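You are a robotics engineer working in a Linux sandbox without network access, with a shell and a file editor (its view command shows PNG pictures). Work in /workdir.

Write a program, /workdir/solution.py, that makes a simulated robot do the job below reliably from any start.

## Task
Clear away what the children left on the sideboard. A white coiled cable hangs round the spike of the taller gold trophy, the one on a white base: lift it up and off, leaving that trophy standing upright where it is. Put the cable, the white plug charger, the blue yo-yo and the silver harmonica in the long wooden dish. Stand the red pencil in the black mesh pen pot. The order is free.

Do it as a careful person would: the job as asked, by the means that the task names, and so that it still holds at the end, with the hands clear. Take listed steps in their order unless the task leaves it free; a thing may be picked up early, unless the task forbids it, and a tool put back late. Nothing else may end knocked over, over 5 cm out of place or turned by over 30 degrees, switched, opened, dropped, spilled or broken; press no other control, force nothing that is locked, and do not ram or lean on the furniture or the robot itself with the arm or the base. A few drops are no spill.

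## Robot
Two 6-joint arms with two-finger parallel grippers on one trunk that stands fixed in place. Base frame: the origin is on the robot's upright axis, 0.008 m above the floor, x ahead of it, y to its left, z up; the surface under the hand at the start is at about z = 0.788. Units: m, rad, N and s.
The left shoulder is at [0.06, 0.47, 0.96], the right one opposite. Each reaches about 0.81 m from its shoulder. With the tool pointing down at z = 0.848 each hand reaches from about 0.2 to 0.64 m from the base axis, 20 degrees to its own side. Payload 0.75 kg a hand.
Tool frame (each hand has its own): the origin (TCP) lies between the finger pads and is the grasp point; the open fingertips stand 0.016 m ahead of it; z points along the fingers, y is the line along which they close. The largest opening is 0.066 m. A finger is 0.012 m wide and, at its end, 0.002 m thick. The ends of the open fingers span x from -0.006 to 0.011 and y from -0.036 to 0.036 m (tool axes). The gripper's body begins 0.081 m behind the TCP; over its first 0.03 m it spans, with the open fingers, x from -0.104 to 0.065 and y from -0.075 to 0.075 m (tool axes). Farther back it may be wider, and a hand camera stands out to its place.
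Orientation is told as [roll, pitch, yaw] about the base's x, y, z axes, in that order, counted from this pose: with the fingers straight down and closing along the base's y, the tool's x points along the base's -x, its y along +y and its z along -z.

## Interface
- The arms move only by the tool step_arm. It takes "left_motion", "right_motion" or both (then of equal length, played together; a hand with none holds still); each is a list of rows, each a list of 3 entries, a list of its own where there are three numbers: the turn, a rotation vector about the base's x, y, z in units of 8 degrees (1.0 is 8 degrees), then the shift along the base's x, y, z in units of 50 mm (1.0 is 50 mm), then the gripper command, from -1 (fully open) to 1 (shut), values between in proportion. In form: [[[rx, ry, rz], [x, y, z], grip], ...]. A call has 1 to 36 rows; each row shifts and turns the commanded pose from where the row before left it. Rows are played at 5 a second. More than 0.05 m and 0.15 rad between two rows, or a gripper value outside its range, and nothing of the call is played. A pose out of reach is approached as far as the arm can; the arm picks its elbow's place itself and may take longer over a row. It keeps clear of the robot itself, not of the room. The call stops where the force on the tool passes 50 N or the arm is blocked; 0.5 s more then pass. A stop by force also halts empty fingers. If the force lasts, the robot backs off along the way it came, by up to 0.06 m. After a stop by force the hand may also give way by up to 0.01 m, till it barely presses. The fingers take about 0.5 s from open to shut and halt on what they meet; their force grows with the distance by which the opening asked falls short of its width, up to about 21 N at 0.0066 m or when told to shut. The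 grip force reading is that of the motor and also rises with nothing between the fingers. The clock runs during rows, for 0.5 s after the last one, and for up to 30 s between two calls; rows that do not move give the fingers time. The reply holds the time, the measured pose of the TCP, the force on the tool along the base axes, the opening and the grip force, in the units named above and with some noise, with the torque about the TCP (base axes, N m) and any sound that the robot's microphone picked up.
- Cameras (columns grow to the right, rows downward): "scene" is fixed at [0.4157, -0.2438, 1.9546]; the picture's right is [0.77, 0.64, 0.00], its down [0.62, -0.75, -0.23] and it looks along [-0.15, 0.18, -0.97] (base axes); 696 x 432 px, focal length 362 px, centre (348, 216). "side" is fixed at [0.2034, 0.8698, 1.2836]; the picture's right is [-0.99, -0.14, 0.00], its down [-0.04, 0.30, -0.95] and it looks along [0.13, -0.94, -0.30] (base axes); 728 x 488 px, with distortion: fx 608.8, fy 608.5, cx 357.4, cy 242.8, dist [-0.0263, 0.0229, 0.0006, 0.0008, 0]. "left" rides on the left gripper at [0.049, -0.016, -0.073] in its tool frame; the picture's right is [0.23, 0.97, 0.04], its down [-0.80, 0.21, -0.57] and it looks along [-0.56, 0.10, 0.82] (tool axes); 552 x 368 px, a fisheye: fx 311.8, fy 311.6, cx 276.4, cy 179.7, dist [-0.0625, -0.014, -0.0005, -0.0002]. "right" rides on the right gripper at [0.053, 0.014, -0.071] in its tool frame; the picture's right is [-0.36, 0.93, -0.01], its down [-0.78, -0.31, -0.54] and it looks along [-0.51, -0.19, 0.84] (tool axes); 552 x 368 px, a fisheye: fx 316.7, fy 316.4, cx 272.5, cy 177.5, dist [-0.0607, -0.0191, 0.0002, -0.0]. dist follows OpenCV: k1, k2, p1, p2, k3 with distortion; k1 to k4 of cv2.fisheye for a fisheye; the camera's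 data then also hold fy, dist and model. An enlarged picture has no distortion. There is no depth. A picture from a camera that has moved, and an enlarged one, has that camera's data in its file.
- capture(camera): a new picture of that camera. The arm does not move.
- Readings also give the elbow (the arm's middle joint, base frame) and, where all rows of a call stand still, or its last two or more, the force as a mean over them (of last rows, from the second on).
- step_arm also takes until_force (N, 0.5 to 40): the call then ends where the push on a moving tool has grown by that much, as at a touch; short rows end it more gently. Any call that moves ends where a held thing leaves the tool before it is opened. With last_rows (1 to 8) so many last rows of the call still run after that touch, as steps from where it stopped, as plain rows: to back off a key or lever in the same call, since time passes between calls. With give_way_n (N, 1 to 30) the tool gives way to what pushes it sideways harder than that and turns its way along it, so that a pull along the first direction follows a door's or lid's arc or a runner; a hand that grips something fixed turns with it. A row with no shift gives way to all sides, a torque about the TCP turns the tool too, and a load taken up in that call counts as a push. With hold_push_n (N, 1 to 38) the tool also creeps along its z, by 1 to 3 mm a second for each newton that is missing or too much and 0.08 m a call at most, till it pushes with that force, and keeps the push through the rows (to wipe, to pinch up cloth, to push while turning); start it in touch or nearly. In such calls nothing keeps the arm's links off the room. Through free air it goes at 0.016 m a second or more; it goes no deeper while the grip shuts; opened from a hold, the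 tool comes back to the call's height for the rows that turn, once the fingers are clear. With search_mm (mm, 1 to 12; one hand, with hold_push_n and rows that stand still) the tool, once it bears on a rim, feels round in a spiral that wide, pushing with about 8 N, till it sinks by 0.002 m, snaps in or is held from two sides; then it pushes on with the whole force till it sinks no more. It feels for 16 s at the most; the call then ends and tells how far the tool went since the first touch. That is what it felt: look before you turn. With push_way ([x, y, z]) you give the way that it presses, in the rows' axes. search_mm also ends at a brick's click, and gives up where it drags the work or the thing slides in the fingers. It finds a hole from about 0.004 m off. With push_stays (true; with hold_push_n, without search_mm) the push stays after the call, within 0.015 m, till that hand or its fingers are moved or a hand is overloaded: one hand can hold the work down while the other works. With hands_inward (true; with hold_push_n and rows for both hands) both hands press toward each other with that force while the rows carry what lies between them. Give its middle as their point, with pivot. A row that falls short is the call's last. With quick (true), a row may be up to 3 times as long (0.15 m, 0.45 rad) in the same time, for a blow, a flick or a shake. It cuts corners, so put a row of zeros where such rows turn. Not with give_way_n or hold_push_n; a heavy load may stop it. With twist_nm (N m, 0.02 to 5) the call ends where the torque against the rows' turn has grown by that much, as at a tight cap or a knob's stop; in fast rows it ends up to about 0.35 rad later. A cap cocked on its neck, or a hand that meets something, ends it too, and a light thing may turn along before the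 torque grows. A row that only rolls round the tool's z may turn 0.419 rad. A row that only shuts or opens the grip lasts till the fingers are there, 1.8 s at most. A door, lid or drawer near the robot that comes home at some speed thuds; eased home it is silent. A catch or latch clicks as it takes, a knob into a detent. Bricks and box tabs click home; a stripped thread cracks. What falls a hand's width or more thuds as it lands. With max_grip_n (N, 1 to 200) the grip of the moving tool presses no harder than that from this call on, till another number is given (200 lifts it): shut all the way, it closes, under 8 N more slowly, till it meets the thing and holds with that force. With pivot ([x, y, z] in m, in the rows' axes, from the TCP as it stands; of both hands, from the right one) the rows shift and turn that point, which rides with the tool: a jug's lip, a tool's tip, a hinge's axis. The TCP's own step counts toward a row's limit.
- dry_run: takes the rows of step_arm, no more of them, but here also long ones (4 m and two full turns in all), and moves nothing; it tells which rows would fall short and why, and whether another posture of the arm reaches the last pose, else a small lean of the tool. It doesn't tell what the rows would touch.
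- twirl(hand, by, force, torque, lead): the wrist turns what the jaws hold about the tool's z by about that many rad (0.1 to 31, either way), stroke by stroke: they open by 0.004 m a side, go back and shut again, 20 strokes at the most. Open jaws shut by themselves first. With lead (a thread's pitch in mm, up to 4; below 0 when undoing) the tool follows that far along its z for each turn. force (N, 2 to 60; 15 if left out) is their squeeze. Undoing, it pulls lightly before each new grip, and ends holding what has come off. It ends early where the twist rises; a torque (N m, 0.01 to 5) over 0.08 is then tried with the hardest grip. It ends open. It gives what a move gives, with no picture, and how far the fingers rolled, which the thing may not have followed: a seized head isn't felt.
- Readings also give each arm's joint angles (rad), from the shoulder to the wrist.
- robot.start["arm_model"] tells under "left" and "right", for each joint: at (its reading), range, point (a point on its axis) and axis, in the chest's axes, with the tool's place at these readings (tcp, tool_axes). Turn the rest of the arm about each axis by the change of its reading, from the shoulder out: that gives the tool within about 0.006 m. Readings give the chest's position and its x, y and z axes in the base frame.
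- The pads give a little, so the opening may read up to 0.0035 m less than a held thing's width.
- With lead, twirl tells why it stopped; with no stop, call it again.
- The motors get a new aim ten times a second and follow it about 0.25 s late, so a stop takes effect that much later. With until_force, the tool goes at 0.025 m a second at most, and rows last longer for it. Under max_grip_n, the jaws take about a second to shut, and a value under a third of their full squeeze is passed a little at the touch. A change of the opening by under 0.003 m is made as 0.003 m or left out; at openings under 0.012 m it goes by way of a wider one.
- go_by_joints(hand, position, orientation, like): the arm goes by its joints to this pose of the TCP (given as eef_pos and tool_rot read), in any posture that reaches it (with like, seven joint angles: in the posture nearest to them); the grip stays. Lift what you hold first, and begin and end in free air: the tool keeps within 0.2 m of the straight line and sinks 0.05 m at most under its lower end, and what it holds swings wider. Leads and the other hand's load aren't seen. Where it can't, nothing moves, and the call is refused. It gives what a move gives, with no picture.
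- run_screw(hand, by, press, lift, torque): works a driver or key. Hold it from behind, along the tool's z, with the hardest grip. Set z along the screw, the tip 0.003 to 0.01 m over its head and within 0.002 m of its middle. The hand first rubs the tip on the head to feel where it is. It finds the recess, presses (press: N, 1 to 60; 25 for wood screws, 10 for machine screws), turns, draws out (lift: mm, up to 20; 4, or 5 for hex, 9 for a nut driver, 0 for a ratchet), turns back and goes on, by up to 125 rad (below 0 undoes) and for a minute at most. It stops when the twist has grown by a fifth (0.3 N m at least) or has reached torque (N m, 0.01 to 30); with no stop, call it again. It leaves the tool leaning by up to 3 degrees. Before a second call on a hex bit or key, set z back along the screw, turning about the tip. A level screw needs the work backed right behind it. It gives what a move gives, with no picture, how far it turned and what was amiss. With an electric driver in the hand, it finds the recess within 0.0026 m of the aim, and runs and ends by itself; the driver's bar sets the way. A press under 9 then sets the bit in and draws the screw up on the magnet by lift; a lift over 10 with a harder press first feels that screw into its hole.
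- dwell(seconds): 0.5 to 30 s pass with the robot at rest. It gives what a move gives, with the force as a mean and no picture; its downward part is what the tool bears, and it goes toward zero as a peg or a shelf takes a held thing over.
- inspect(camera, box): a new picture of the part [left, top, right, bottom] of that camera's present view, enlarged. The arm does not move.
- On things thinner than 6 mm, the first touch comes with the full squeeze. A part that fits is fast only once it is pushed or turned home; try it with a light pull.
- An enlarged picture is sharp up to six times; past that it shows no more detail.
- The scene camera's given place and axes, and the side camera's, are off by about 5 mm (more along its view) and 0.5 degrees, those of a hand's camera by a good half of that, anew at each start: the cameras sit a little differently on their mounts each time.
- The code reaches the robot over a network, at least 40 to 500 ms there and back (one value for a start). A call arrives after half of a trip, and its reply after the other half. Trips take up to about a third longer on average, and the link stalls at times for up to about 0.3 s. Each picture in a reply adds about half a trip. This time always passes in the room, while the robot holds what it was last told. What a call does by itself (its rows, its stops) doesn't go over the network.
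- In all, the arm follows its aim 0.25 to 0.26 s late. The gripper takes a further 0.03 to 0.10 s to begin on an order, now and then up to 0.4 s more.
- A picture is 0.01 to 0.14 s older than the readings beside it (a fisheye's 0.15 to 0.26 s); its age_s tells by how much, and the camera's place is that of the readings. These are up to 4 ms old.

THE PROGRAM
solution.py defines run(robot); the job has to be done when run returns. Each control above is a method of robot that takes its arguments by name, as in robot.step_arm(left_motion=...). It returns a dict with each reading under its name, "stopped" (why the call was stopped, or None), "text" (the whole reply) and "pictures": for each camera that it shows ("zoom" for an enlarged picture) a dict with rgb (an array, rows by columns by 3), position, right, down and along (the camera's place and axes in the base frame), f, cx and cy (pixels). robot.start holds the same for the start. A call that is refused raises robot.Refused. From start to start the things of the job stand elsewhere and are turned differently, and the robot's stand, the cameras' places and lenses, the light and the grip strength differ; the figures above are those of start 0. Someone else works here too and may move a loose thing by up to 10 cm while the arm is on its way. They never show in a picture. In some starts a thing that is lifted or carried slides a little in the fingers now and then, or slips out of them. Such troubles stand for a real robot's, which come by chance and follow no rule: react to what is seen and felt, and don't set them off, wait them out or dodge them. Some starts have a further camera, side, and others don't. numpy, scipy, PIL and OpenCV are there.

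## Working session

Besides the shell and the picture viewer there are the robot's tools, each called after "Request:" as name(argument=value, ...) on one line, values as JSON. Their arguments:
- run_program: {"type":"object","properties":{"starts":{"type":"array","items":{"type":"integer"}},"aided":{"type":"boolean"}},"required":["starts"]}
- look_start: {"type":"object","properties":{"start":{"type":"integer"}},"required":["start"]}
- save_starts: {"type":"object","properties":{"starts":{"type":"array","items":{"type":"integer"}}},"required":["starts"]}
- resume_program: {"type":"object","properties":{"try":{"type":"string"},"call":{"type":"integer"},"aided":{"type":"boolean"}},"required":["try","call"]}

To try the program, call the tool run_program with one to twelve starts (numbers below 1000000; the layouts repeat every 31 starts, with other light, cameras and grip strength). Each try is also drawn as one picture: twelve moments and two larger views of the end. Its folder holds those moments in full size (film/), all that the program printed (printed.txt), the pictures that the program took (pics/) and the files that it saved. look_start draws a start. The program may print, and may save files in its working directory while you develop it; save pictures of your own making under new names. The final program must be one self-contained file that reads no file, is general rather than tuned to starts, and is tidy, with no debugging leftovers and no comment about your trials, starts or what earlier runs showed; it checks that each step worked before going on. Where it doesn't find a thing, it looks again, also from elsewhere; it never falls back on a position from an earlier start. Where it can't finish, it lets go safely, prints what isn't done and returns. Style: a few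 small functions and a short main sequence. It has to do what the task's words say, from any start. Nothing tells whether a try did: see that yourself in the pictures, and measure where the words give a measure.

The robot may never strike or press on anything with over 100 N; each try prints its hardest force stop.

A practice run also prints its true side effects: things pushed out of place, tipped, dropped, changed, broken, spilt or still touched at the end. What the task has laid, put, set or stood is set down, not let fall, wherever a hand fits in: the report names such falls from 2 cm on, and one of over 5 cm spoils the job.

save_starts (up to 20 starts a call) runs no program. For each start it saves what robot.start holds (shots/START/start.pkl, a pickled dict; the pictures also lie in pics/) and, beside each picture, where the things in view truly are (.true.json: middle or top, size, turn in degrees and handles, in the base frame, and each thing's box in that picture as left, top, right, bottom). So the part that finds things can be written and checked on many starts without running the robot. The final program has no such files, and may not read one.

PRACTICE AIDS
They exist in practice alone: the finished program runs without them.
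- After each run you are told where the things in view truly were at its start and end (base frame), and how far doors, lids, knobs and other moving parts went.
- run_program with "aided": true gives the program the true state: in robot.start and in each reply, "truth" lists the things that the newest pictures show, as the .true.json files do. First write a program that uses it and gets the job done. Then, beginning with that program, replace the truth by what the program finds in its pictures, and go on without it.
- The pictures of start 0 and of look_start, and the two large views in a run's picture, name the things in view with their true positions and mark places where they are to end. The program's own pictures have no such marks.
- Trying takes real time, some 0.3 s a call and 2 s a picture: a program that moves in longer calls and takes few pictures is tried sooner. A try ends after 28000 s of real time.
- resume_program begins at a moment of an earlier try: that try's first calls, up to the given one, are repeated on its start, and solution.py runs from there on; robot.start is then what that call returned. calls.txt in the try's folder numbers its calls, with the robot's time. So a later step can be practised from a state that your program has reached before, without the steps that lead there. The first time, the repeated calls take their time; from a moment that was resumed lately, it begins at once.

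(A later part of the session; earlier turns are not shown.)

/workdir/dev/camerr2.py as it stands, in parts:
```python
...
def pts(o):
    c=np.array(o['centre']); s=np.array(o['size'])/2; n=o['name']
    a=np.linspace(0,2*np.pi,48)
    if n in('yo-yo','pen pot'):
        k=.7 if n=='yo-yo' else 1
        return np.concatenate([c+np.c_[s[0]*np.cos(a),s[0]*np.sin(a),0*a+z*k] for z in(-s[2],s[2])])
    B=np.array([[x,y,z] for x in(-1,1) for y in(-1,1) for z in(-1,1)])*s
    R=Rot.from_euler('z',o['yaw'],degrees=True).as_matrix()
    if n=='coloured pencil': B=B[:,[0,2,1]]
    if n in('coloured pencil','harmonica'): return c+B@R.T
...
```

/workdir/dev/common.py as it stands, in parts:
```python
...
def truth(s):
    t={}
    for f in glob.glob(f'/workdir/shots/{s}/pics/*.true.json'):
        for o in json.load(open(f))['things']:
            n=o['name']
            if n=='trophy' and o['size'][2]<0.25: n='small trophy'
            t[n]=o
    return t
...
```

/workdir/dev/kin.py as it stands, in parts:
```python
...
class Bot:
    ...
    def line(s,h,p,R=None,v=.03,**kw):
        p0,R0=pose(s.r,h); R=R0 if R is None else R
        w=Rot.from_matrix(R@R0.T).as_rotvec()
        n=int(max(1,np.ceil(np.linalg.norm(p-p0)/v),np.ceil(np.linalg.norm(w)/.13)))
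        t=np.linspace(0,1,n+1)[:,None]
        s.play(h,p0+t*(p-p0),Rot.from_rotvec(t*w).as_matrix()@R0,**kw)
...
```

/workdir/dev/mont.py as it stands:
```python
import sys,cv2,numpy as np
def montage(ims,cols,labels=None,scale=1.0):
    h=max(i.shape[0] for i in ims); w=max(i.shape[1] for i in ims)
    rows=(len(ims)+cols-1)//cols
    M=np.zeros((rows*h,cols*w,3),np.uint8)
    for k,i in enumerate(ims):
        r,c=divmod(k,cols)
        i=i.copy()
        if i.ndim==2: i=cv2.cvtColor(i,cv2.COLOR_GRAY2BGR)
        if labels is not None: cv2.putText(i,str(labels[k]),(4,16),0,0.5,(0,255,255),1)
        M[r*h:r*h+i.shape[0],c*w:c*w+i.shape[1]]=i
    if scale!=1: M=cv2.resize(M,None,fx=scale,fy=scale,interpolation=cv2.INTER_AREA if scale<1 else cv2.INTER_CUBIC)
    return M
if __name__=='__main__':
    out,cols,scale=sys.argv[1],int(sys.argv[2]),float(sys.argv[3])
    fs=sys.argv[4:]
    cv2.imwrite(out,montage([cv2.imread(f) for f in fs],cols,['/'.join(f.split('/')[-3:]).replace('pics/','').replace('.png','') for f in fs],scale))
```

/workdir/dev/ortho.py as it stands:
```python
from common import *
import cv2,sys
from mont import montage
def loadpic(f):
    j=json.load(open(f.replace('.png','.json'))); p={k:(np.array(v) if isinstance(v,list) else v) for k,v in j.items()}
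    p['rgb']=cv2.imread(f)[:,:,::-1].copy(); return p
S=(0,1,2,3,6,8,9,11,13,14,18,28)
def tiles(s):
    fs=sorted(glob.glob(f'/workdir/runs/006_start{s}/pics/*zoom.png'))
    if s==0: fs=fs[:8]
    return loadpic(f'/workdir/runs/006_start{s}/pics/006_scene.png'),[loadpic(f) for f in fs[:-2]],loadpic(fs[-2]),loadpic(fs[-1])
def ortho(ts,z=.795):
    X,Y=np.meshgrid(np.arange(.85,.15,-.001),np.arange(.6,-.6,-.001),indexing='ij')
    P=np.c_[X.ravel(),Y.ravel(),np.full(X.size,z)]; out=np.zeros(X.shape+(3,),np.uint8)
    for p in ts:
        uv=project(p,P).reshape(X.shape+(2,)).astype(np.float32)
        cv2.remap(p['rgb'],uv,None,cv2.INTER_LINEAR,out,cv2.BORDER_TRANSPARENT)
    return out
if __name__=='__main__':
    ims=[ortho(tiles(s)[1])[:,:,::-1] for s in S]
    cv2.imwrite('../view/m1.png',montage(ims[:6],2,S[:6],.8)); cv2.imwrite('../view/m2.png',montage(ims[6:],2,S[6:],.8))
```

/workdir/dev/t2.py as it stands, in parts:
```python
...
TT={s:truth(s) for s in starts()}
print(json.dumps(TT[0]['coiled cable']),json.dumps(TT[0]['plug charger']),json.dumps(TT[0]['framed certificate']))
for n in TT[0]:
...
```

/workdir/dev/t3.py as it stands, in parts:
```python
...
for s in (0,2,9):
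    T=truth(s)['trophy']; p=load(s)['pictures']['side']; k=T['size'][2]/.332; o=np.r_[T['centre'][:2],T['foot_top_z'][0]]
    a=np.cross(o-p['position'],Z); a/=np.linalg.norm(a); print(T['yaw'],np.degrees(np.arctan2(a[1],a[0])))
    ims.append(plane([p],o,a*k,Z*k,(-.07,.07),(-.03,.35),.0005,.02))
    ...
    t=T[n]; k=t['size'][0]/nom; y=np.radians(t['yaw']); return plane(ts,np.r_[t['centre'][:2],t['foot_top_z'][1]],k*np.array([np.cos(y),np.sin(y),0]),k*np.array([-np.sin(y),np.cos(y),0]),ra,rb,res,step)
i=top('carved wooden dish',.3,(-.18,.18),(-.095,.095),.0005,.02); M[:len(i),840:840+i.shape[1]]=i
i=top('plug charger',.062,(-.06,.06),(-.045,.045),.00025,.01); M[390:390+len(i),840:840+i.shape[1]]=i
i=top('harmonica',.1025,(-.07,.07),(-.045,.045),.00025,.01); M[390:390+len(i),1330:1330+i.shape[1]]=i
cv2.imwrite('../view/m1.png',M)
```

View /workdir/view/m1.png

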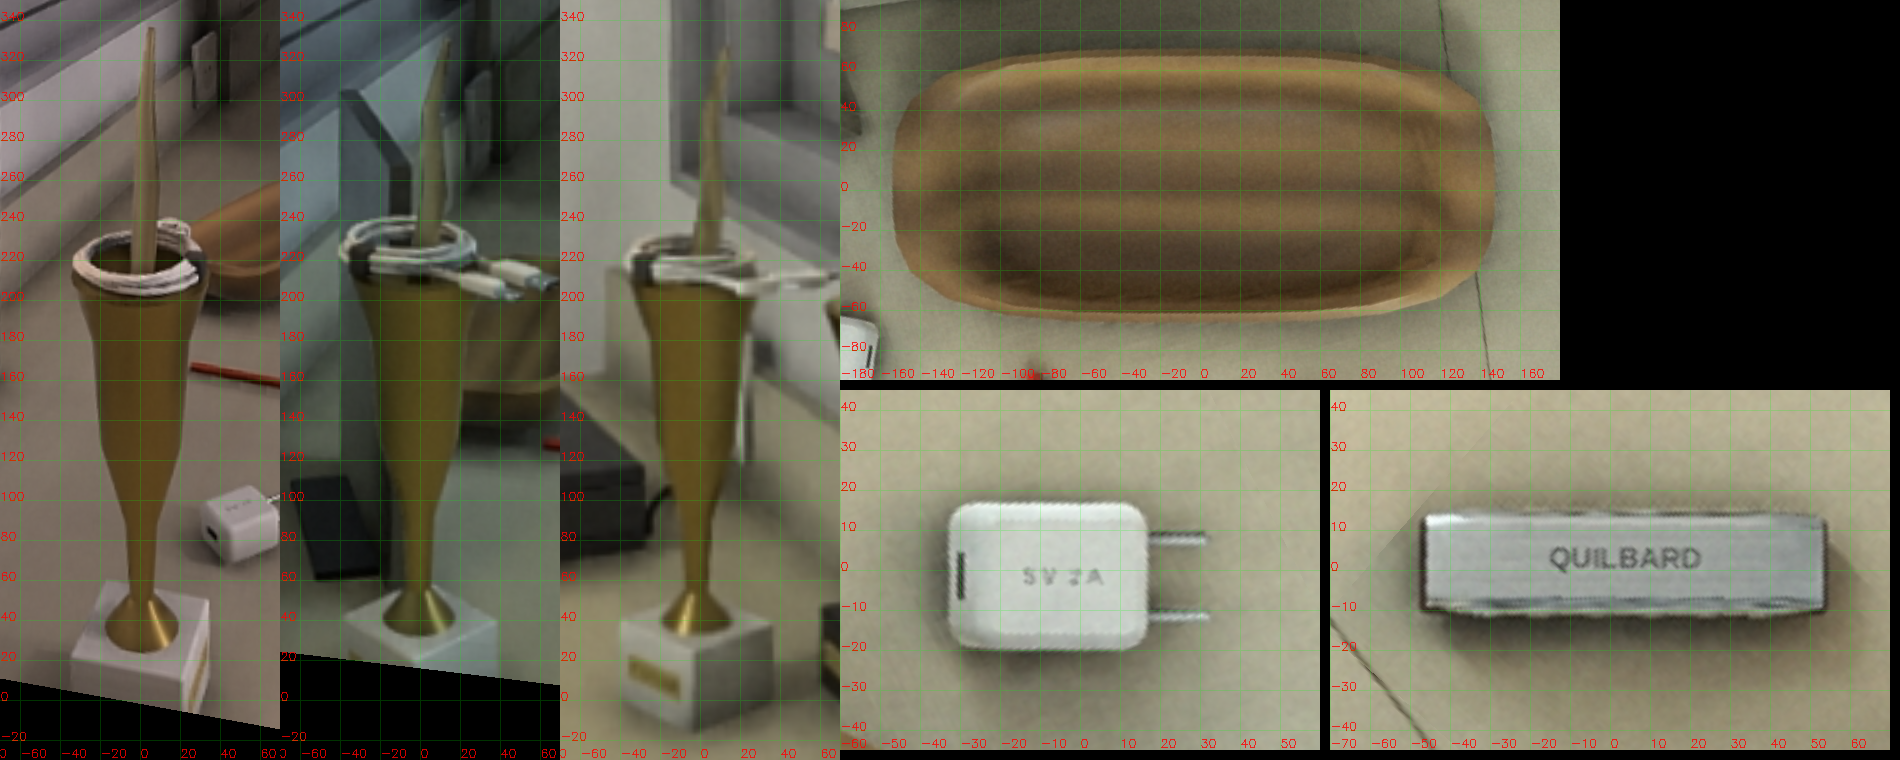

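```bash
mkdir -p /workdir/src && cd /workdir/src && cat > a_head.py <<'EOF'
"""Clear the sideboard: cable, charger, yo-yo and harmonica into the dish, pencil into the pen pot.

The things are found by fitting their outlines to the pictures. The arms are calibrated against
them with the hand cameras. Then one thing at a time is planned, moved and looked for again.
Lengths are in metres and angles in radians, unless they are marked as millimetres.
"""
from dataclasses import dataclass, field, replace

import cv2
import numpy as np
from scipy import ndimage
from scipy.optimize import least_squares
from scipy.sparse.csgraph import dijkstra
from scipy.spatial.transform import Rotation

MM = 0.001
UP = np.array([0.0, 0.0, 1.0])
RANDOM = np.random.default_rng(0)


# ---------------------------------------------------------------- Geometry and search

def turn(axes, *angles):
    """Rotation matrices for successive turns about the named axes."""
    result = np.eye(3)
    for axis, angle in zip(axes, angles):
        i, j = {"x": (1, 2), "y": (2, 0), "z": (0, 1)}[axis]
        step = np.tile(np.eye(3), np.shape(angle) + (1, 1))
        step[..., i, i] = step[..., j, j] = np.cos(angle)
        step[..., j, i], step[..., i, j] = np.sin(angle), -np.sin(angle)
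        result = result @ step
    return result


def length(vectors):
    return np.sqrt(np.einsum("...i,...i", vectors, vectors))


def unit(vectors):
    return vectors / (length(vectors)[..., None] + 1e-12)


def vectors(*parts):
    return np.stack(np.broadcast_arrays(*parts), axis=-1)


def placed(points, origin, axes):
    """Points given in a frame, or in each of many frames, as seen from outside it."""
    return np.expand_dims(origin, -2) + points @ np.swapaxes(axes, -1, -2)


def excess(value, limit=0.0):
    return np.maximum(value - limit, 0.0)


def search(cost, seeds, spread, rounds=12, keep=8, brood=16):
    """Breed rows of parameters towards the least cost. Returns the best row and its cost."""
    for step in np.geomspace(1, 0.04, rounds):
        best = seeds[np.argsort(cost(seeds))[:keep]]
        young = np.repeat(best, keep * brood // len(best), axis=0)
        change = RANDOM.normal(size=young.shape) * (RANDOM.random(young.shape) < 0.6)
        seeds = np.vstack([best, young + change * spread * step])
    costs = cost(seeds)
    return seeds[costs.argmin()], costs.min()


EOF
cat > b_shapes.py <<'EOF'
# ---------------------------------------------------------------- What the things look like (mm)

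WHITE, BLUE, BROWN, RED, DARK = range(5)


def loop(tint, half_x, half_y, z, power=2, count=32, tube=0, rise=0, hole=False):
    """Edges round a superellipse. Each row: point, tangent, tube radius, half height, tint."""
    angle = np.linspace(0, 2 * np.pi, 721)
    circle = vectors(np.cos(angle), np.sin(angle))
    curve = np.sign(circle) * np.abs(circle) ** (2 / power) * [half_x, half_y]
    run = np.r_[0, np.cumsum(length(np.diff(curve, axis=0)))]
    stops = (np.arange(count) + 0.5) * run[-1] / count
    x, y = (np.interp(stops, run, part) for part in curve.T)
    dx, dy = (np.interp(stops, run, part) * (-1 if hole else 1) for part in unit(np.gradient(curve, axis=0)).T)
    return vectors(x, y, z, dx, dy, 0, tube, rise, tint)


def rod(tint, start, end, radii, count):
    """Edges along both sides of a rod or cone."""
    points = np.linspace(start, end, count).T
    radius = np.linspace(*radii, count)
    return np.vstack([vectors(*points, *(side * np.subtract(end, start)), radius, 0, tint) for side in (1, -1)])


def block(half_x, half_y, corner, bottom, top, x=0, wall=np.inf):
    """An upright solid with rounded corners, hollow if it has a wall."""
    return np.array([x, half_x, half_y, corner, bottom, top, wall]) * MM


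def disc(radius, bottom, top, wall=np.inf):
    return block(radius, radius, radius, bottom, top, wall=wall)


ROUND = np.zeros((1, 3))
OBLONG = vectors(0, 0, np.radians(np.arange(0, 180, 10)))
TILTED = np.array([[0, 0, 0], [0.7, 0, 0], [0, 0.7, 0], [0.5, 0.5, 0], [0.5, -0.5, 0]])


class Shape:
    """A thing's edges, for finding it, and its solid blocks, for keeping clear of it."""

    def __init__(self, attitudes, edges, blocks, size_range=0.09):
        self.attitudes, self.blocks, self.size_range = attitudes, blocks, size_range
        edges = np.vstack(edges)
        self.points, self.tangents = edges[:, :3] * MM, edges[:, 3:6]
        self.tube, self.rise, self.tints = edges[:, 6:7] * MM, edges[:, 7:8] * MM, edges[:, 8]
        self.width, self.height = min(2 * blocks[0][2], blocks[0][6]), blocks[0][5]


# The first shape of each thing is the usual one; a second one is the thing lying on its side.
SHAPES = {
    "dish": [Shape(OBLONG, [loop(BROWN, 150, 68, 46, 3.3, 64)],
                   [block(120, 56, 42, 0, 10), block(126, 63, 50, 0, 22, wall=12),
                    block(138, 66, 53, 22, 35, wall=10), block(148, 68, 55, 35, 48, wall=8)])],
    "pen pot": [Shape(ROUND, [loop(DARK, 39, 39, 4, rise=3), loop(DARK, 38, 38, 96, count=20, tube=2),
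                              loop(DARK, 38, 38, 96, count=12, tube=2, hole=True)],
                      [disc(41, 0, 99, wall=5), disc(41, 0, 7)], 0.04)],
    "cable": [Shape(TILTED, [loop(WHITE, 30, 30, 7, tube=5, rise=1.5),
                             loop(WHITE, 30, 30, 7, tube=5, rise=1.5, hole=True)],
                    [disc(35, 1, 13, wall=10), block(22, 24, 8, 2, 12, x=56)])],
    "trophy": [Shape(ROUND, [loop(BROWN, 34, 34, 212, count=20), loop(BROWN, 18, 18, 38, count=12),
                             loop(WHITE, 28, 28, 18, 12, 24, rise=18),
                             rod(BROWN, (0, 0, 90), (0, 0, 122), (8, 20), 4),
                             rod(BROWN, (0, 0, 130), (0, 0, 178), (21, 25), 6),
                             rod(BROWN, (0, 0, 185), (0, 0, 208), (26.5, 33), 4)],
                     [block(29, 29, 3, 0, 38), disc(14, 38, 110), disc(26, 110, 185), disc(35, 185, 206),
                      disc(8, 206, 238), disc(13, 238, 300), disc(15, 300, 334)], 0.06)],
    "yo-yo": [Shape(ROUND, [loop(BLUE, 21.5, 21.5, 18, tube=6, rise=10)], [disc(27.5, 0, 36)]),
              Shape(OBLONG, [loop(BLUE, 21.5, 12, 27, 5, tube=6, rise=12)], [block(27.5, 18, 6, 0, 55)])],
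    "pencil": [Shape(OBLONG, [rod(RED, (-68, 0, 3.5), (54, 0, 3.5), (3.6, 3.6), 18),
                              [[57, 0, 3.5, 0, 1, 0, 0, 0, RED]] * 3, [[-71, 0, 3.5, 0, -1, 0, 0, 0, RED]] * 2,
                              rod(BROWN, (60, 0, 3.5), (68, 0, 3.5), (3, 1.5), 3)],
                     [block(75, 3.6, 1, 0, 7)], 0.02)],
    "harmonica": [Shape(OBLONG, [loop(WHITE, 48, 10, 18, 14, 40, tube=3)], [block(51, 14, 2, 0, 21.5)]),
                  Shape(OBLONG, [loop(WHITE, 48, 8, 14, 14, 40, tube=3, rise=10)], [block(51, 11, 2, 0, 28)])],
    "charger": [Shape(OBLONG, [loop(WHITE, 19, 13.5, 12, 9, tube=4.5, rise=7),
                               rod(WHITE, (31, 9.5, 12), (36, 9.5, 12), (1.5, 1.5), 2),
                               rod(WHITE, (31, -9.5, 12), (36, -9.5, 12), (1.5, 1.5), 2)],
                      [block(24, 18, 5, 0, 24), block(8, 11, 1, 10, 14, x=31)]),
                Shape(OBLONG, [loop(WHITE, 19, 7.5, 18, 9, tube=4.5, rise=13),
                               rod(WHITE, (31, 0, 27), (36, 0, 27), (1.5, 1.5), 3)],
                      [block(24, 12, 5, 0, 36), block(8, 2, 1, 7, 29, x=31)])],
}


@dataclass
class Thing:
    """A shape at a pose: x, y, z of its foot, its turns about x, y and z, and its scale."""
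    name: str
    shape: Shape
    pose: np.ndarray
    score: float = 0.0

    @property
    def origin(self):
        return self.pose[:3]

    @property
    def axes(self):
        return turn("xyz", *self.pose[3:6])

    @property
    def scale(self):
        return self.pose[6]

    def hulls(self):
        """Points round the bottom and top of each block, in the thing's own axes."""
        for x, half_x, half_y, corner, bottom, top, _ in self.shape.blocks:
            rim = loop(0, half_x, half_y, 0, 2 * min(half_x, half_y) / corner, 16)[:, :3]
            yield np.vstack([rim + [x, 0, bottom], rim + [x, 0, top]]) * self.scale

    def distance(self, points):
        """How far the points are outside the thing."""
        x, y, z = np.moveaxis((points - self.origin) @ self.axes / self.scale, -1, 0)
        nearest = np.inf
        for middle, half_x, half_y, corner, bottom, top, wall in self.shape.blocks:
            dx, dy = abs(x - middle) - half_x + corner, abs(y) - half_y + corner
            side = beyond(dx, dy) - corner
            nearest = np.minimum(nearest, beyond(np.maximum(side, -side - wall), np.maximum(z - top, bottom - z)))
        return nearest * self.scale


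def beyond(first, second):
    """The signed distance from a corner, given the distances beyond its two sides."""
    return np.sqrt(excess(first) ** 2 + excess(second) ** 2) + np.minimum(np.maximum(first, second), 0)


EOF
cat > c_vision.py <<'EOF'
# ---------------------------------------------------------------- Finding things in pictures

UNSEEN, SEEN = 0.35, 0.55  # an outline's score where it is hidden, and the least that counts as found
CELL = 2.5 * MM
AREA = vectors(*np.meshgrid(np.arange(0.17, 0.85, CELL), np.arange(-0.65, 0.65, CELL), indexing="ij"), 0)


class View:
    """A picture, split into tints. `locate` gives the camera's place and axes as now calibrated."""

    def __init__(self, picture, locate):
        self.picture, self.locate = picture, locate
        logs = np.log(cv2.GaussianBlur(picture["rgb"].astype(np.float32), (0, 0), 0.7) + 6)
        red, green, blue = logs.transpose(2, 0, 1)
        cool, light = blue - red, logs.mean(axis=2)
        white = np.minimum(cool, 0.9 - cool) - excess(np.percentile(light, 75) - 0.8, light)
        self.tints = np.stack([white / 0.12, cool / 0.7, -cool / 0.35, (red - green) / 0.6, -light / 0.6])
        self.hidden = np.zeros(light.shape, np.uint8)

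    def pixels(self, points):
        eye, axes = self.locate()
        return lens(self.picture, (points - eye) @ axes)

    def tint(self, points, which):
        """The tint seen at the points; NaN where they are hidden or out of the picture."""
        column, row = np.moveaxis(self.pixels(points), -1, 0)
        value = ndimage.map_coordinates(self.tints, np.broadcast_arrays(which, row, column), order=1)
        return np.where(ndimage.map_coordinates(self.hidden, [row, column], order=0, cval=1), np.nan, value)

    def outline(self, thing):
        """The mask of the picture that a thing covers."""
        return paint(self.hidden.shape, [self.pixels(placed(hull, thing.origin, thing.axes)) for hull in thing.hulls()])


def lens(picture, points):
    """Pixels of points that are given in the camera's axes."""
    depth = np.maximum(points[..., 2:], MM)
    flat = points[..., :2] / depth
    if picture.get("model") == "fisheye":
        angle = np.arctan(length(flat))
        flat = unit(flat) * (angle * np.polyval([*picture["dist"][::-1], 1], angle ** 2))[..., None]
    return flat * [picture["f"], picture.get("fy", picture["f"])] + [picture["cx"], picture["cy"]]


def camera_frame(picture):
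    return np.array(picture["position"]), np.column_stack([picture[axis] for axis in ("right", "down", "along")])


def paint(size, patches):
    mask = np.zeros(size, np.uint8)
    for pixels in patches:
        cv2.fillConvexPoly(mask, cv2.convexHull(np.rint(pixels).astype(np.int32)), 1)
    return mask


def grow(mask, pixels):
    return cv2.dilate(np.uint8(mask), cv2.getStructuringElement(cv2.MORPH_ELLIPSE, (2 * pixels + 1,) * 2))


def contrast(shape, poses, view, gap):
    """For each pose, how much of the shape's outline shows a step in its tint (-1 to 1)."""
    axes, scale = turn("xyz", *poses[:, 3:6].T), poses[:, 6, None, None]
    points = placed(scale * shape.points, poses[:, :3], axes)
    out = unit(np.cross(placed(shape.tangents, np.zeros(3), axes), view.locate()[0] - points))
    up = axes[:, None, :, 2]
    rim = points + scale * (shape.tube * out + shape.rise * up * np.sign((out * up).sum(-1, keepdims=True)))
    inside, outside = view.tint(np.stack([rim - gap * out, rim + gap * out]), shape.tints)
    return np.nan_to_num(np.tanh(inside - outside), nan=UNSEEN).mean(axis=1)


def fit(thing, views, shift=4 * MM, lift=0.0, tilt=0.0, yaw=0.1, scale=0.03, tries=300):
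    """The thing, moved by about the given amounts to where its outline fits the views best."""
    def cost(poses, gap):
        oversize = excess(abs(poses[:, 6] - 1), thing.shape.size_range)
        return 10 * oversize - sum(contrast(thing.shape, poses, view, gap) for view in views) / len(views)

    spread = np.array([shift, shift, lift, tilt, tilt, yaw, scale])
    seeds = np.vstack([thing.pose, thing.pose + spread * RANDOM.normal(size=(tries, 7))])
    spread = np.minimum(spread, [4 * MM, 4 * MM, 4 * MM, 0.15, 0.15, 0.1, 0.03])
    rough, _ = search(lambda poses: cost(poses, 3.5 * MM), seeds, spread, rounds=6)
    pose, _ = search(lambda poses: cost(poses, 1.2 * MM), rough[None], spread / 2, rounds=9)
    score = max(contrast(thing.shape, pose[None], view, 2.2 * MM)[0] for view in views)
    return replace(thing, pose=pose, score=score)


def likely_poses(shape, view, z, allowed, count=4):
    """The few places in the allowed part of AREA where the view's edges look most like the shape."""
    main = (shape.tints == shape.tints[0]) & (shape.points[:, 2] == shape.points[0, 2])
    tint = view.tint(AREA + UP * (z + shape.points[0, 2]), shape.tints[0]).astype(np.float32)
    slopes = np.nan_to_num([cv2.Sobel(tint, -1, i, 1 - i, ksize=5) / 48 for i in (0, 1)])
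    slopes /= np.sqrt(1 + (slopes ** 2).sum(axis=0))
    scores = []
    for attitude in shape.attitudes:
        axes = turn("xyz", *attitude)
        out = unit(np.cross(shape.tangents[main] @ axes.T, UP))
        cells = np.rint((shape.points[main] * [1, 1, 0] @ axes.T + shape.tube[main] * out) / CELL).astype(int)[:, :2]
        reach = abs(cells).max()
        kernel = np.zeros((2 * reach + 1, 2 * reach + 1, 3), np.float32)
        np.add.at(kernel, tuple((cells + reach).T), out)
        scores.append(sum(cv2.filter2D(slopes[i], -1, kernel[..., i]) for i in (0, 1)))
    best = np.max(scores, axis=0) * allowed
    peaks = np.argwhere((best == ndimage.maximum_filter(best, 9)) & (best > 0))
    for i, j in sorted(peaks, key=lambda cell: -best[tuple(cell)])[:count]:
        yield np.r_[AREA[i, j, :2], z, shape.attitudes[np.argmax([score[i, j] for score in scores])], 1]


def find(name, view, z, allowed, **freedom):
    """The best match for a thing with its foot at height z, or None."""
    for shape in SHAPES[name]:
        ways_round = (0, np.pi) if name in ("pencil", "charger") else (0,)
        matches = [fit(Thing(name, shape, pose + np.eye(7)[5] * way), [view], **freedom)
                   for pose in likely_poses(shape, view, z, allowed) for way in ways_round]
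        best = max(matches, key=lambda match: match.score, default=None)
        if best and best.score > SEEN:
            return best
    return None


def aim_plugs(cable, views):
    """The cable, turned so that its plugs lie a quarter turn on from the dark tie on its coil."""
    angles = np.radians(np.arange(0, 360, 5))
    coil = placed(cable.scale * MM * vectors(30 * np.cos(angles), 30 * np.sin(angles), 8), cable.origin, cable.axes)
    darkness = 0
    for view in views:
        dark = view.tint(coil, DARK) - 0.2 * view.tint(coil, BROWN)
        if np.isfinite(dark).any():
            darkness = darkness + np.nan_to_num(dark - np.nanmedian(dark))
    tie = angles[ndimage.uniform_filter1d(darkness + 0 * angles, 3, mode="wrap").argmax()]
    return replace(cable, pose=cable.pose + np.eye(7)[5] * (tie + np.radians(98)))


def overhead_picture(whole, parts, table):
    """The scene camera's pictures, joined into one that looks straight down at 1 mm a pixel."""
    eye = np.array(whole["position"])
    joined = dict(position=eye, right=[0, -1, 0], down=[-1, 0, 0], along=-UP, rgb=np.zeros((850, 1500, 3), np.uint8),
                  f=(eye[2] - table) / MM, cx=(0.75 - eye[1]) / MM, cy=(0.95 - eye[0]) / MM)
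    corners = vectors([0.3, 0.3, 0.6, 0.6], [-0.3, 0.3, 0.3, -0.3], table) - eye
    for picture in [whole, *parts]:
        pixels = [np.float32(lens(each, corners @ camera_frame(each)[1])) for each in (picture, joined)]
        cv2.warpPerspective(np.maximum(picture["rgb"], 1), cv2.getPerspectiveTransform(*pixels), (1500, 850),
                            joined["rgb"], borderMode=cv2.BORDER_TRANSPARENT)
    return joined


EOF
cat > /workdir/dev/build.sh <<'EOF'
#!/bin/bash
cat /workdir/src/[a-y]_*.py > /workdir/dev/sol.py
EOF
chmod +x /workdir/dev/build.sh; /workdir/dev/build.sh; cd /workdir/dev; cat > draw.py <<'EOF'
import numpy as np,cv2
import sol
def rimpts(t,view):
    sh=t.shape; P=sol.placed(t.scale*sh.points,t.origin,t.axes); out=sol.unit(np.cross(sh.tangents@t.axes.T,view.locate()[0]-P)); up=t.axes[:,2]
    return view.pixels(P+t.scale*(sh.tube*out+sh.rise*up*np.sign(out@up)[:,None]))
def overlay(view,things,k=1,mask=True):
    im=view.picture['rgb'][:,:,::-1].copy()
    if mask: im[view.hidden>0]=im[view.hidden>0]*.75+np.array([40,0,40])
    if k!=1: im=cv2.resize(im,None,fx=k,fy=k)
    for t in things:
        if t is None: continue
        u=(rimpts(t,view)+.5)*k-.5
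        for p in u: cv2.circle(im,tuple(np.rint(np.clip(p,-9999,9999)*8).astype(int)),10,(0,255,0),-1,16,3)
        if t.name=='cable':
            a=(view.pixels(sol.placed(np.array([[.035,0,.007],[.08,0,.007]]),t.origin,t.axes))*k).astype(int); cv2.line(im,tuple(a[0]),tuple(a[1]),(0,0,255),2)
        cv2.putText(im,'%s %.2f'%(t.name[:3],t.score),tuple(np.clip(u.max(0),-9999,9999).astype(int)),0,.5,(0,0,255),1)
    return im
EOF
cat > t4.py <<'EOF'
from ortho import *
import sol,time
from draw import *
np.set_printoptions(precision=1,suppress=True,linewidth=200)
N={'dish':'carved wooden dish','pen pot':'pen pot','cable':'coiled cable','trophy':'trophy','yo-yo':'yo-yo','pencil':'coloured pencil','harmonica':'harmonica','charger':'plug charger'}
NOM={'dish':(0,.3),'pen pot':(0,.08),'cable':(1,.07),'trophy':(2,.332),'yo-yo':(0,.055),'pencil':(2,.15),'harmonica':(0,.1025),'charger':(0,.062)}
if __name__=='__main__':
  ims=[]
  for s in S:
    t0=time.time(); T=truth(s); z=T['pen pot']['foot_top_z'][0]
    f,ts,_,_=tiles(s); p=sol.overhead_picture(f,ts,z); fr=sol.camera_frame(p); v=sol.View(p,lambda:fr); v.hidden=sol.grow(p['rgb'].max(2)==0,3)
    A=sol.AREA; ok=(A[...,0]>.22)&(A[...,0]<.73)&(abs(A[...,1])<.52); th={}; line=''
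    for n in N:
        if n=='trophy':
            t=sol.fit(sol.Thing(n,sol.SHAPES[n][0],np.r_[th['cable'].pose[:2],z,0,0,0,1]),[v],shift=.015,yaw=1,tries=2500)
        elif n=='cable':
            t=sol.find(n,v,z+.215,ok,tilt=.35,tries=1000); t=t and sol.aim_plugs(t,[v])
        else: t=sol.find(n,v,z,ok)
        th[n]=t
        if t is None: line+=f' | {n} NONE'; continue
        if n not in('dish','cable'): v.hidden|=v.outline(t)
        if n=='trophy': v.hidden|=v.outline(th['cable'])
        tr=T[N[n]]; k=tr['size'][NOM[n][0]]/NOM[n][1] if 'size' in tr else np.nan
        line+=' |%s %.2f %3.0f %3.0f %+.2f'%(n[:3],t.score,*(t.pose[:2]-tr['centre'][:2])*1e3,t.scale-k)
    print(s,line,'%.1fs'%(time.time()-t0))
    ims.append(overlay(v,th.values())[150:760,130:1230])
  cv2.imwrite('../view/m1.png',montage(ims[:6],2,S[:6],.9)); cv2.imwrite('../view/m2.png',montage(ims[6:],2,S[6:],.9))
EOF
python3 t4.py
```

```text
Traceback (most recent call last):
  File "/workdir/dev/t4.py", line 15, in <module>
    t=sol.fit(sol.Thing(n,sol.SHAPES[n][0],np.r_[th['cable'].pose[:2],z,0,0,0,1]),[v],shift=.015,yaw=1,tries=2500)
                                                 ^^^^^^^^^^^^^^^^
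AttributeError: 'NoneType' object has no attribute 'pose'
```

```bash
cd /workdir/dev; sed -i 's/^  ims=\[\]/  ims=[]; sol.SEEN=float(sys.argv[1])/' t4.py; python3 t4.py 0.1
```

```text
0  |dis 0.22 -30 279 +0.09 |pen 0.22  91 762 -0.02 |cab 0.54 -185 -437 +nan |tro 0.14 -210 -496 -0.08 |yo- 0.13 383 247 -0.01 |pen 0.84   7   0 +0.02 |har 0.43 109 -79 +0.03 |cha 0.37  -4 -460 +0.13 3.0s
1  |dis 0.20 -169 131 -0.03 |pen 0.19 -16 -16 +0.04 |cab 0.58  29  13 -0.02 |tro 0.60   4   0 +0.00 |yo- 0.14  39 -184 -0.02 |pen 0.78   5   0 +0.02 |har 0.83 424 292 +0.03 |cha 0.57 276 130 -0.09 2.8s
2  |dis 0.21 -68 191 -0.00 |pen 0.18 257 524 +0.00 |cab 0.44 -58 -432 +0.06 |tro 0.20 -54 -458 +0.08 |yo- 0.35 373 227 -0.04 |pen 0.88  14  -0 +0.02 |har 0.54 207 -82 -0.12 |cha 0.48  -3 -281 -0.08 2.7s
3  |dis 0.21 -39 134 -0.03 |pen 0.21 -34 -20 -0.04 |cab 0.44 268 -24 +nan |tro 0.21 272 -26 -0.02 |yo- 0.18 327 224 -0.03 |pen 0.81   0  -8 +0.02 |har 0.42  64 -181 -0.08 |cha 0.35 -172 115 -0.04 2.7s
6  |dis 0.22 -164 167 +0.10 |pen 0.14 198 718 +0.02 |cab 0.61 -303 -532 +nan |tro 0.16 -330 -564 -0.02 |yo- 0.12 351  85 -0.05 |pen 0.84   4   4 +0.02 |har 0.44 110  82 -0.03 |cha 0.38  -8 -114 -0.03 2.7s
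8  |dis 0.23 -98  31 -0.09 |pen 0.21 -15 -31 +0.04 |cab 0.45  98 -209 +nan |tro 0.15  83 -169 -0.04 |yo- 0.18 113  64 +0.04 |pen 0.59   6  -6 -0.02 |har 0.42 163 -13 -0.01 |cha 0.73 -277 -167 -0.02 2.6s
9  |dis 0.21 -145 141 -0.04 |pen 0.18 -12 -62 -0.03 |cab 0.53 -279  10 +nan |tro 0.13 -293 -56 -0.08 |yo- 0.25 103 -84 -0.00 |pen 0.59  22  -2 -0.00 |har 0.44 218 -124 +0.02 |cha 0.40 100  61 -0.09 3.0s
11  |dis 0.22 -168 124 -0.01 |pen 0.20 -15 -41 +0.03 |cab 0.73 200 -837 -0.02 |tro 0.14 182 -835 +0.10 |yo- 0.12 182 150 +0.07 |pen 0.87   7 -13 +0.02 |har 0.45  75 -78 -0.04 |cha 0.34  86 -423 +0.08 2.7s
13  |dis 0.20 -161 190 -0.10 |pen 0.22 -44 -48 +0.01 |cab 0.53 -36  54 +nan |tro 0.37 -19   6 +0.06 |yo- 0.15  69 -265 -0.02 |pen 0.77  -9  10 +0.02 |har 0.45 175 -145 -0.09 |cha 0.42  87 -239 -0.07 2.7s
14  |dis 0.19 -98 253 -0.07 |pen 0.22 -16 -23 +0.04 |cab 0.66 -364 -787 -0.08 |tro 0.16 -439 -762 +0.06 |yo- 0.22 167 224 +0.05 |pen 0.87   6   4 +0.02 |har 0.48 209 367 +0.02 |cha 0.30  50 -228 -0.10 2.7s
18  |dis 0.21 -148 139 +0.02 |pen 0.23  12 -71 +0.01 |cab 0.41 -242 165 +nan |tro 0.33 -260 223 +0.05 |yo- 0.15 337  53 +0.03 |pen 0.85   6  -2 +0.02 |har 0.43 143 -81 -0.11 |cha 0.51 123 -82 -0.12 2.7s
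28  |dis 0.22 -133 185 -0.06 |pen 0.18 -31 -57 +0.04 |cab 0.51 -87 -552 +nan |tro 0.18 -143 -525 -0.10 |yo- 0.15 234 102 -0.14 |pen 0.65  -6  -0 -0.02 |har 0.44 199  31 +0.01 |cha 0.39 205 -35 +0.12 2.6s
```

```bash
cd /workdir/dev; sed -i 's/np.add.at(kernel, tuple((cells + reach).T), out)/np.add.at(kernel, tuple((cells + reach).T), -out)/' ../src/c_vision.py; ./build.sh; python3 t4.py 0.1
```

```text
0  |dis 0.77   6  -0 +0.01 |pen 0.50   5  -1 +0.02 |cab 0.79   2  20 +nan |tro 0.43   4   1 +0.01 |yo- 0.82   4   0 -0.01 |pen 0.84   7   0 +0.02 |har 0.82   5  -1 -0.02 |cha 0.71  10   7 +0.01 2.8s
1  |dis 0.65   3  -2 +0.00 |pen 0.62   2  -0 +0.01 |cab 0.74  22   4 -0.00 |tro 0.60   4   0 +0.00 |yo- 0.77   4  -0 -0.03 |pen 0.80  10   1 -0.02 |har 0.86 426 266 +0.01 |cha 0.74   7  -9 -0.01 2.8s
2  |dis 0.60  11  -0 +0.01 |pen 0.67  10  -1 +0.03 |cab 0.85  23 -10 +0.06 |tro 0.52  13   2 +0.00 |yo- 0.87  10   0 -0.02 |pen 0.86  19  -1 -0.02 |har 0.87  10   1 +0.00 |cha 0.81  13   9 -0.00 3.0s
3  |dis 0.67  -1  -7 -0.00 |pen 0.46   1  -8 +0.02 |cab 0.59 284 -19 +nan |tro 0.21 272 -26 -0.03 |yo- 0.70  -1  -9 -0.03 |pen 0.81   0  -9 +0.02 |har 0.74 317 141 +0.02 |cha 0.69  -3  -0 +0.03 2.9s
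6  |dis 0.72   3   3 +0.01 |pen 0.62   1   3 +0.04 |cab 0.86  16  14 +nan |tro 0.55   4   7 -0.01 |yo- 0.88   2   5 -0.03 |pen 0.83   9   4 -0.02 |har 0.96   1   4 -0.01 |cha 0.83   0  -4 +0.02 2.6s
8  |dis 0.69   6  -5 -0.00 |pen 0.60   7  -5 +0.02 |cab 0.85 -11  -3 +nan |tro 0.42   6  -5 -0.05 |yo- 0.74   6  -7 -0.03 |pen 0.77   6  -6 -0.02 |har 0.86   6  -6 -0.03 |cha 0.85  -2  -1 -0.01 2.6s
9  |dis 0.59   5  -4 +0.01 |pen 0.62   5  -4 +0.02 |cab 0.78  -8   7 +nan |tro 0.34   1  -1 -0.10 |yo- 0.79   3  -4 -0.03 |pen 0.81   6  -4 +0.02 |har 0.87   4  -3 -0.02 |cha 0.76  -5  -1 -0.01 2.6s
11  |dis 0.63   6 -12 +0.00 |pen 0.65   6 -12 +0.02 |cab 0.72   0 -27 -0.03 |tro 0.33   1  -9 +0.10 |yo- 0.76   6 -14 -0.03 |pen 0.87   7 -13 +0.02 |har 0.69   6 -11 -0.01 |cha 0.76   9 -20 +0.00 2.6s
13  |dis 0.62 -13  11 -0.01 |pen 0.70 -10  14 +0.01 |cab 0.51 -16  22 +nan |tro 0.43 -19   6 +0.01 |yo- 0.60  -9   8 -0.01 |pen 0.82  -9  10 +0.02 |har 0.60 -11  13 -0.01 |cha 0.64 -325 229 -0.01 2.7s
14  |dis 0.69   5   5 -0.00 |pen 0.56   6   6 +0.02 |cab 0.72  13  -7 -0.04 |tro 0.63   2   3 +0.00 |yo- 0.80   4   2 -0.04 |pen 0.76  23   3 -0.01 |har 0.93   4   5 -0.03 |cha 0.75   3  -5 -0.00 2.8s
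18  |dis 0.72   5   0 +0.00 |pen 0.62   7  -1 +0.01 |cab 0.85  16   2 +nan |tro 0.32   2  -2 -0.00 |yo- 0.84   2  -4 -0.03 |pen 0.85   6  -2 +0.02 |har 0.75   5  -1 -0.03 |cha 0.75  11  -7 -0.02 2.7s
28  |dis 0.65  -3   0 +0.00 |pen 0.66  -3   1 +0.02 |cab 0.78  10   2 +nan |tro 0.33   1  -2 -0.10 |yo- 0.76  -5   1 -0.03 |pen 0.65  -6  -0 -0.02 |har 0.72  -4   1 -0.02 |cha 0.77   1   8 +0.01 2.6s
```

View /workdir/view/m2.png

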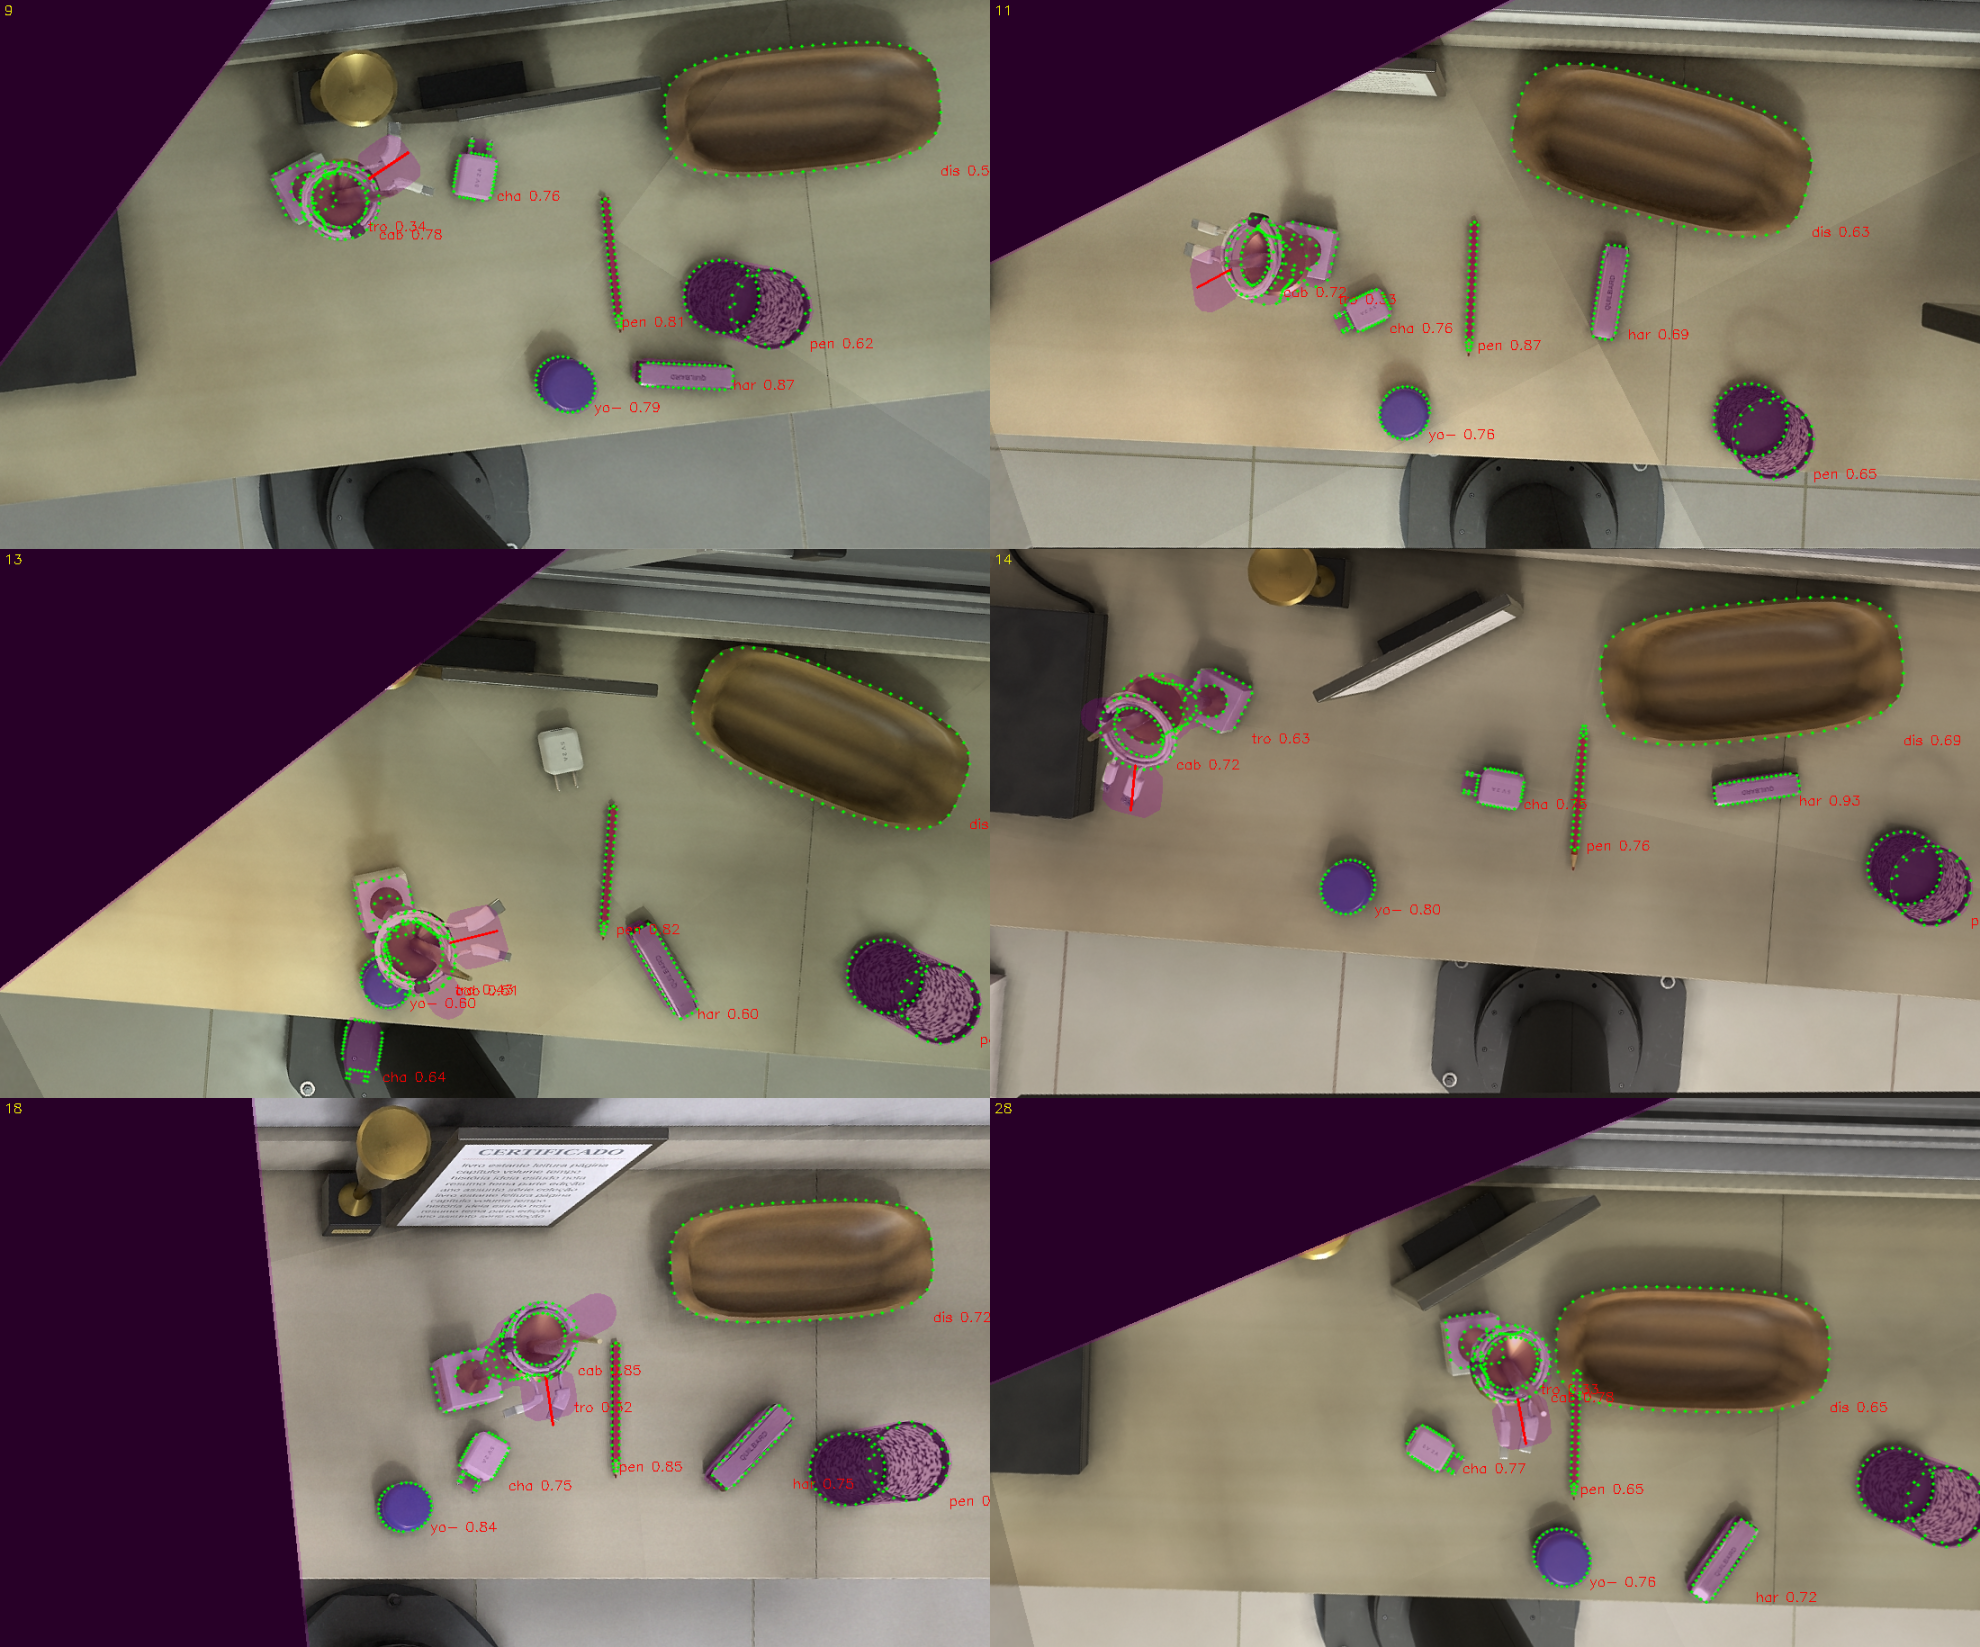

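```bash
cd /workdir/dev; cat > t5.py <<'EOF'
from ortho import *
import sol,time
from sol import *
def relative(logs,seed):
    small=logs[::8,::8]; f=np.dstack([small[...,2]-small[...,0],small[...,0]-small[...,1],small.mean(2)])
    ref=np.median(f[seed[::8,::8]>0],axis=0)
    for _ in range(6):
        w=np.exp(-(((f-ref)/[.08,.06,.35])**2).sum(2,keepdims=True)).astype(np.float32)*seed[::8,::8,None]
        ref=(cv2.GaussianBlur(f*w,(0,0),6)+.002*ref)/(cv2.GaussianBlur(w,(0,0),6)[...,None]+.002)
    return cv2.resize(ref,logs.shape[1::-1])
ims=[]
for s in S:
    T=truth(s); z=T['pen pot']['foot_top_z'][0]
    f,ts,_,_=tiles(s); p=sol.overhead_picture(f,ts,z); fr=sol.camera_frame(p); v=sol.View(p,lambda:fr); hid=sol.grow(p['rgb'].max(2)==0,3)
    logs=np.log(cv2.GaussianBlur(p['rgb'].astype(np.float32),(0,0),.7)+6)
    seed=paint(hid.shape,[v.pixels(vectors([.28,.28,.68,.68],[-.6,.6,.6,-.6],z))])&~hid
    ref=relative(logs,seed); c=logs[...,2]-logs[...,0]-ref[...,0]; l=logs.mean(2)-ref[...,2]
    lm=cv2.medianBlur(l,5); cm=cv2.medianBlur(c,5)
    e=abs(cv2.GaussianBlur(lm,(0,0),1.2)-cv2.GaussianBlur(lm,(0,0),2.5))
    im=np.dstack([np.clip(e/.03,0,1)**3,np.clip(abs(cm)/.13,0,1)**3,np.clip(-lm/.75,0,1)**4])*255*(1-hid[...,None])
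    ims.append(im.astype(np.uint8)[150:760,130:1330])
cv2.imwrite('../view/m1.png',montage(ims,3,S,.55))
EOF
python3 t5.py
```

```text
(no output)
```

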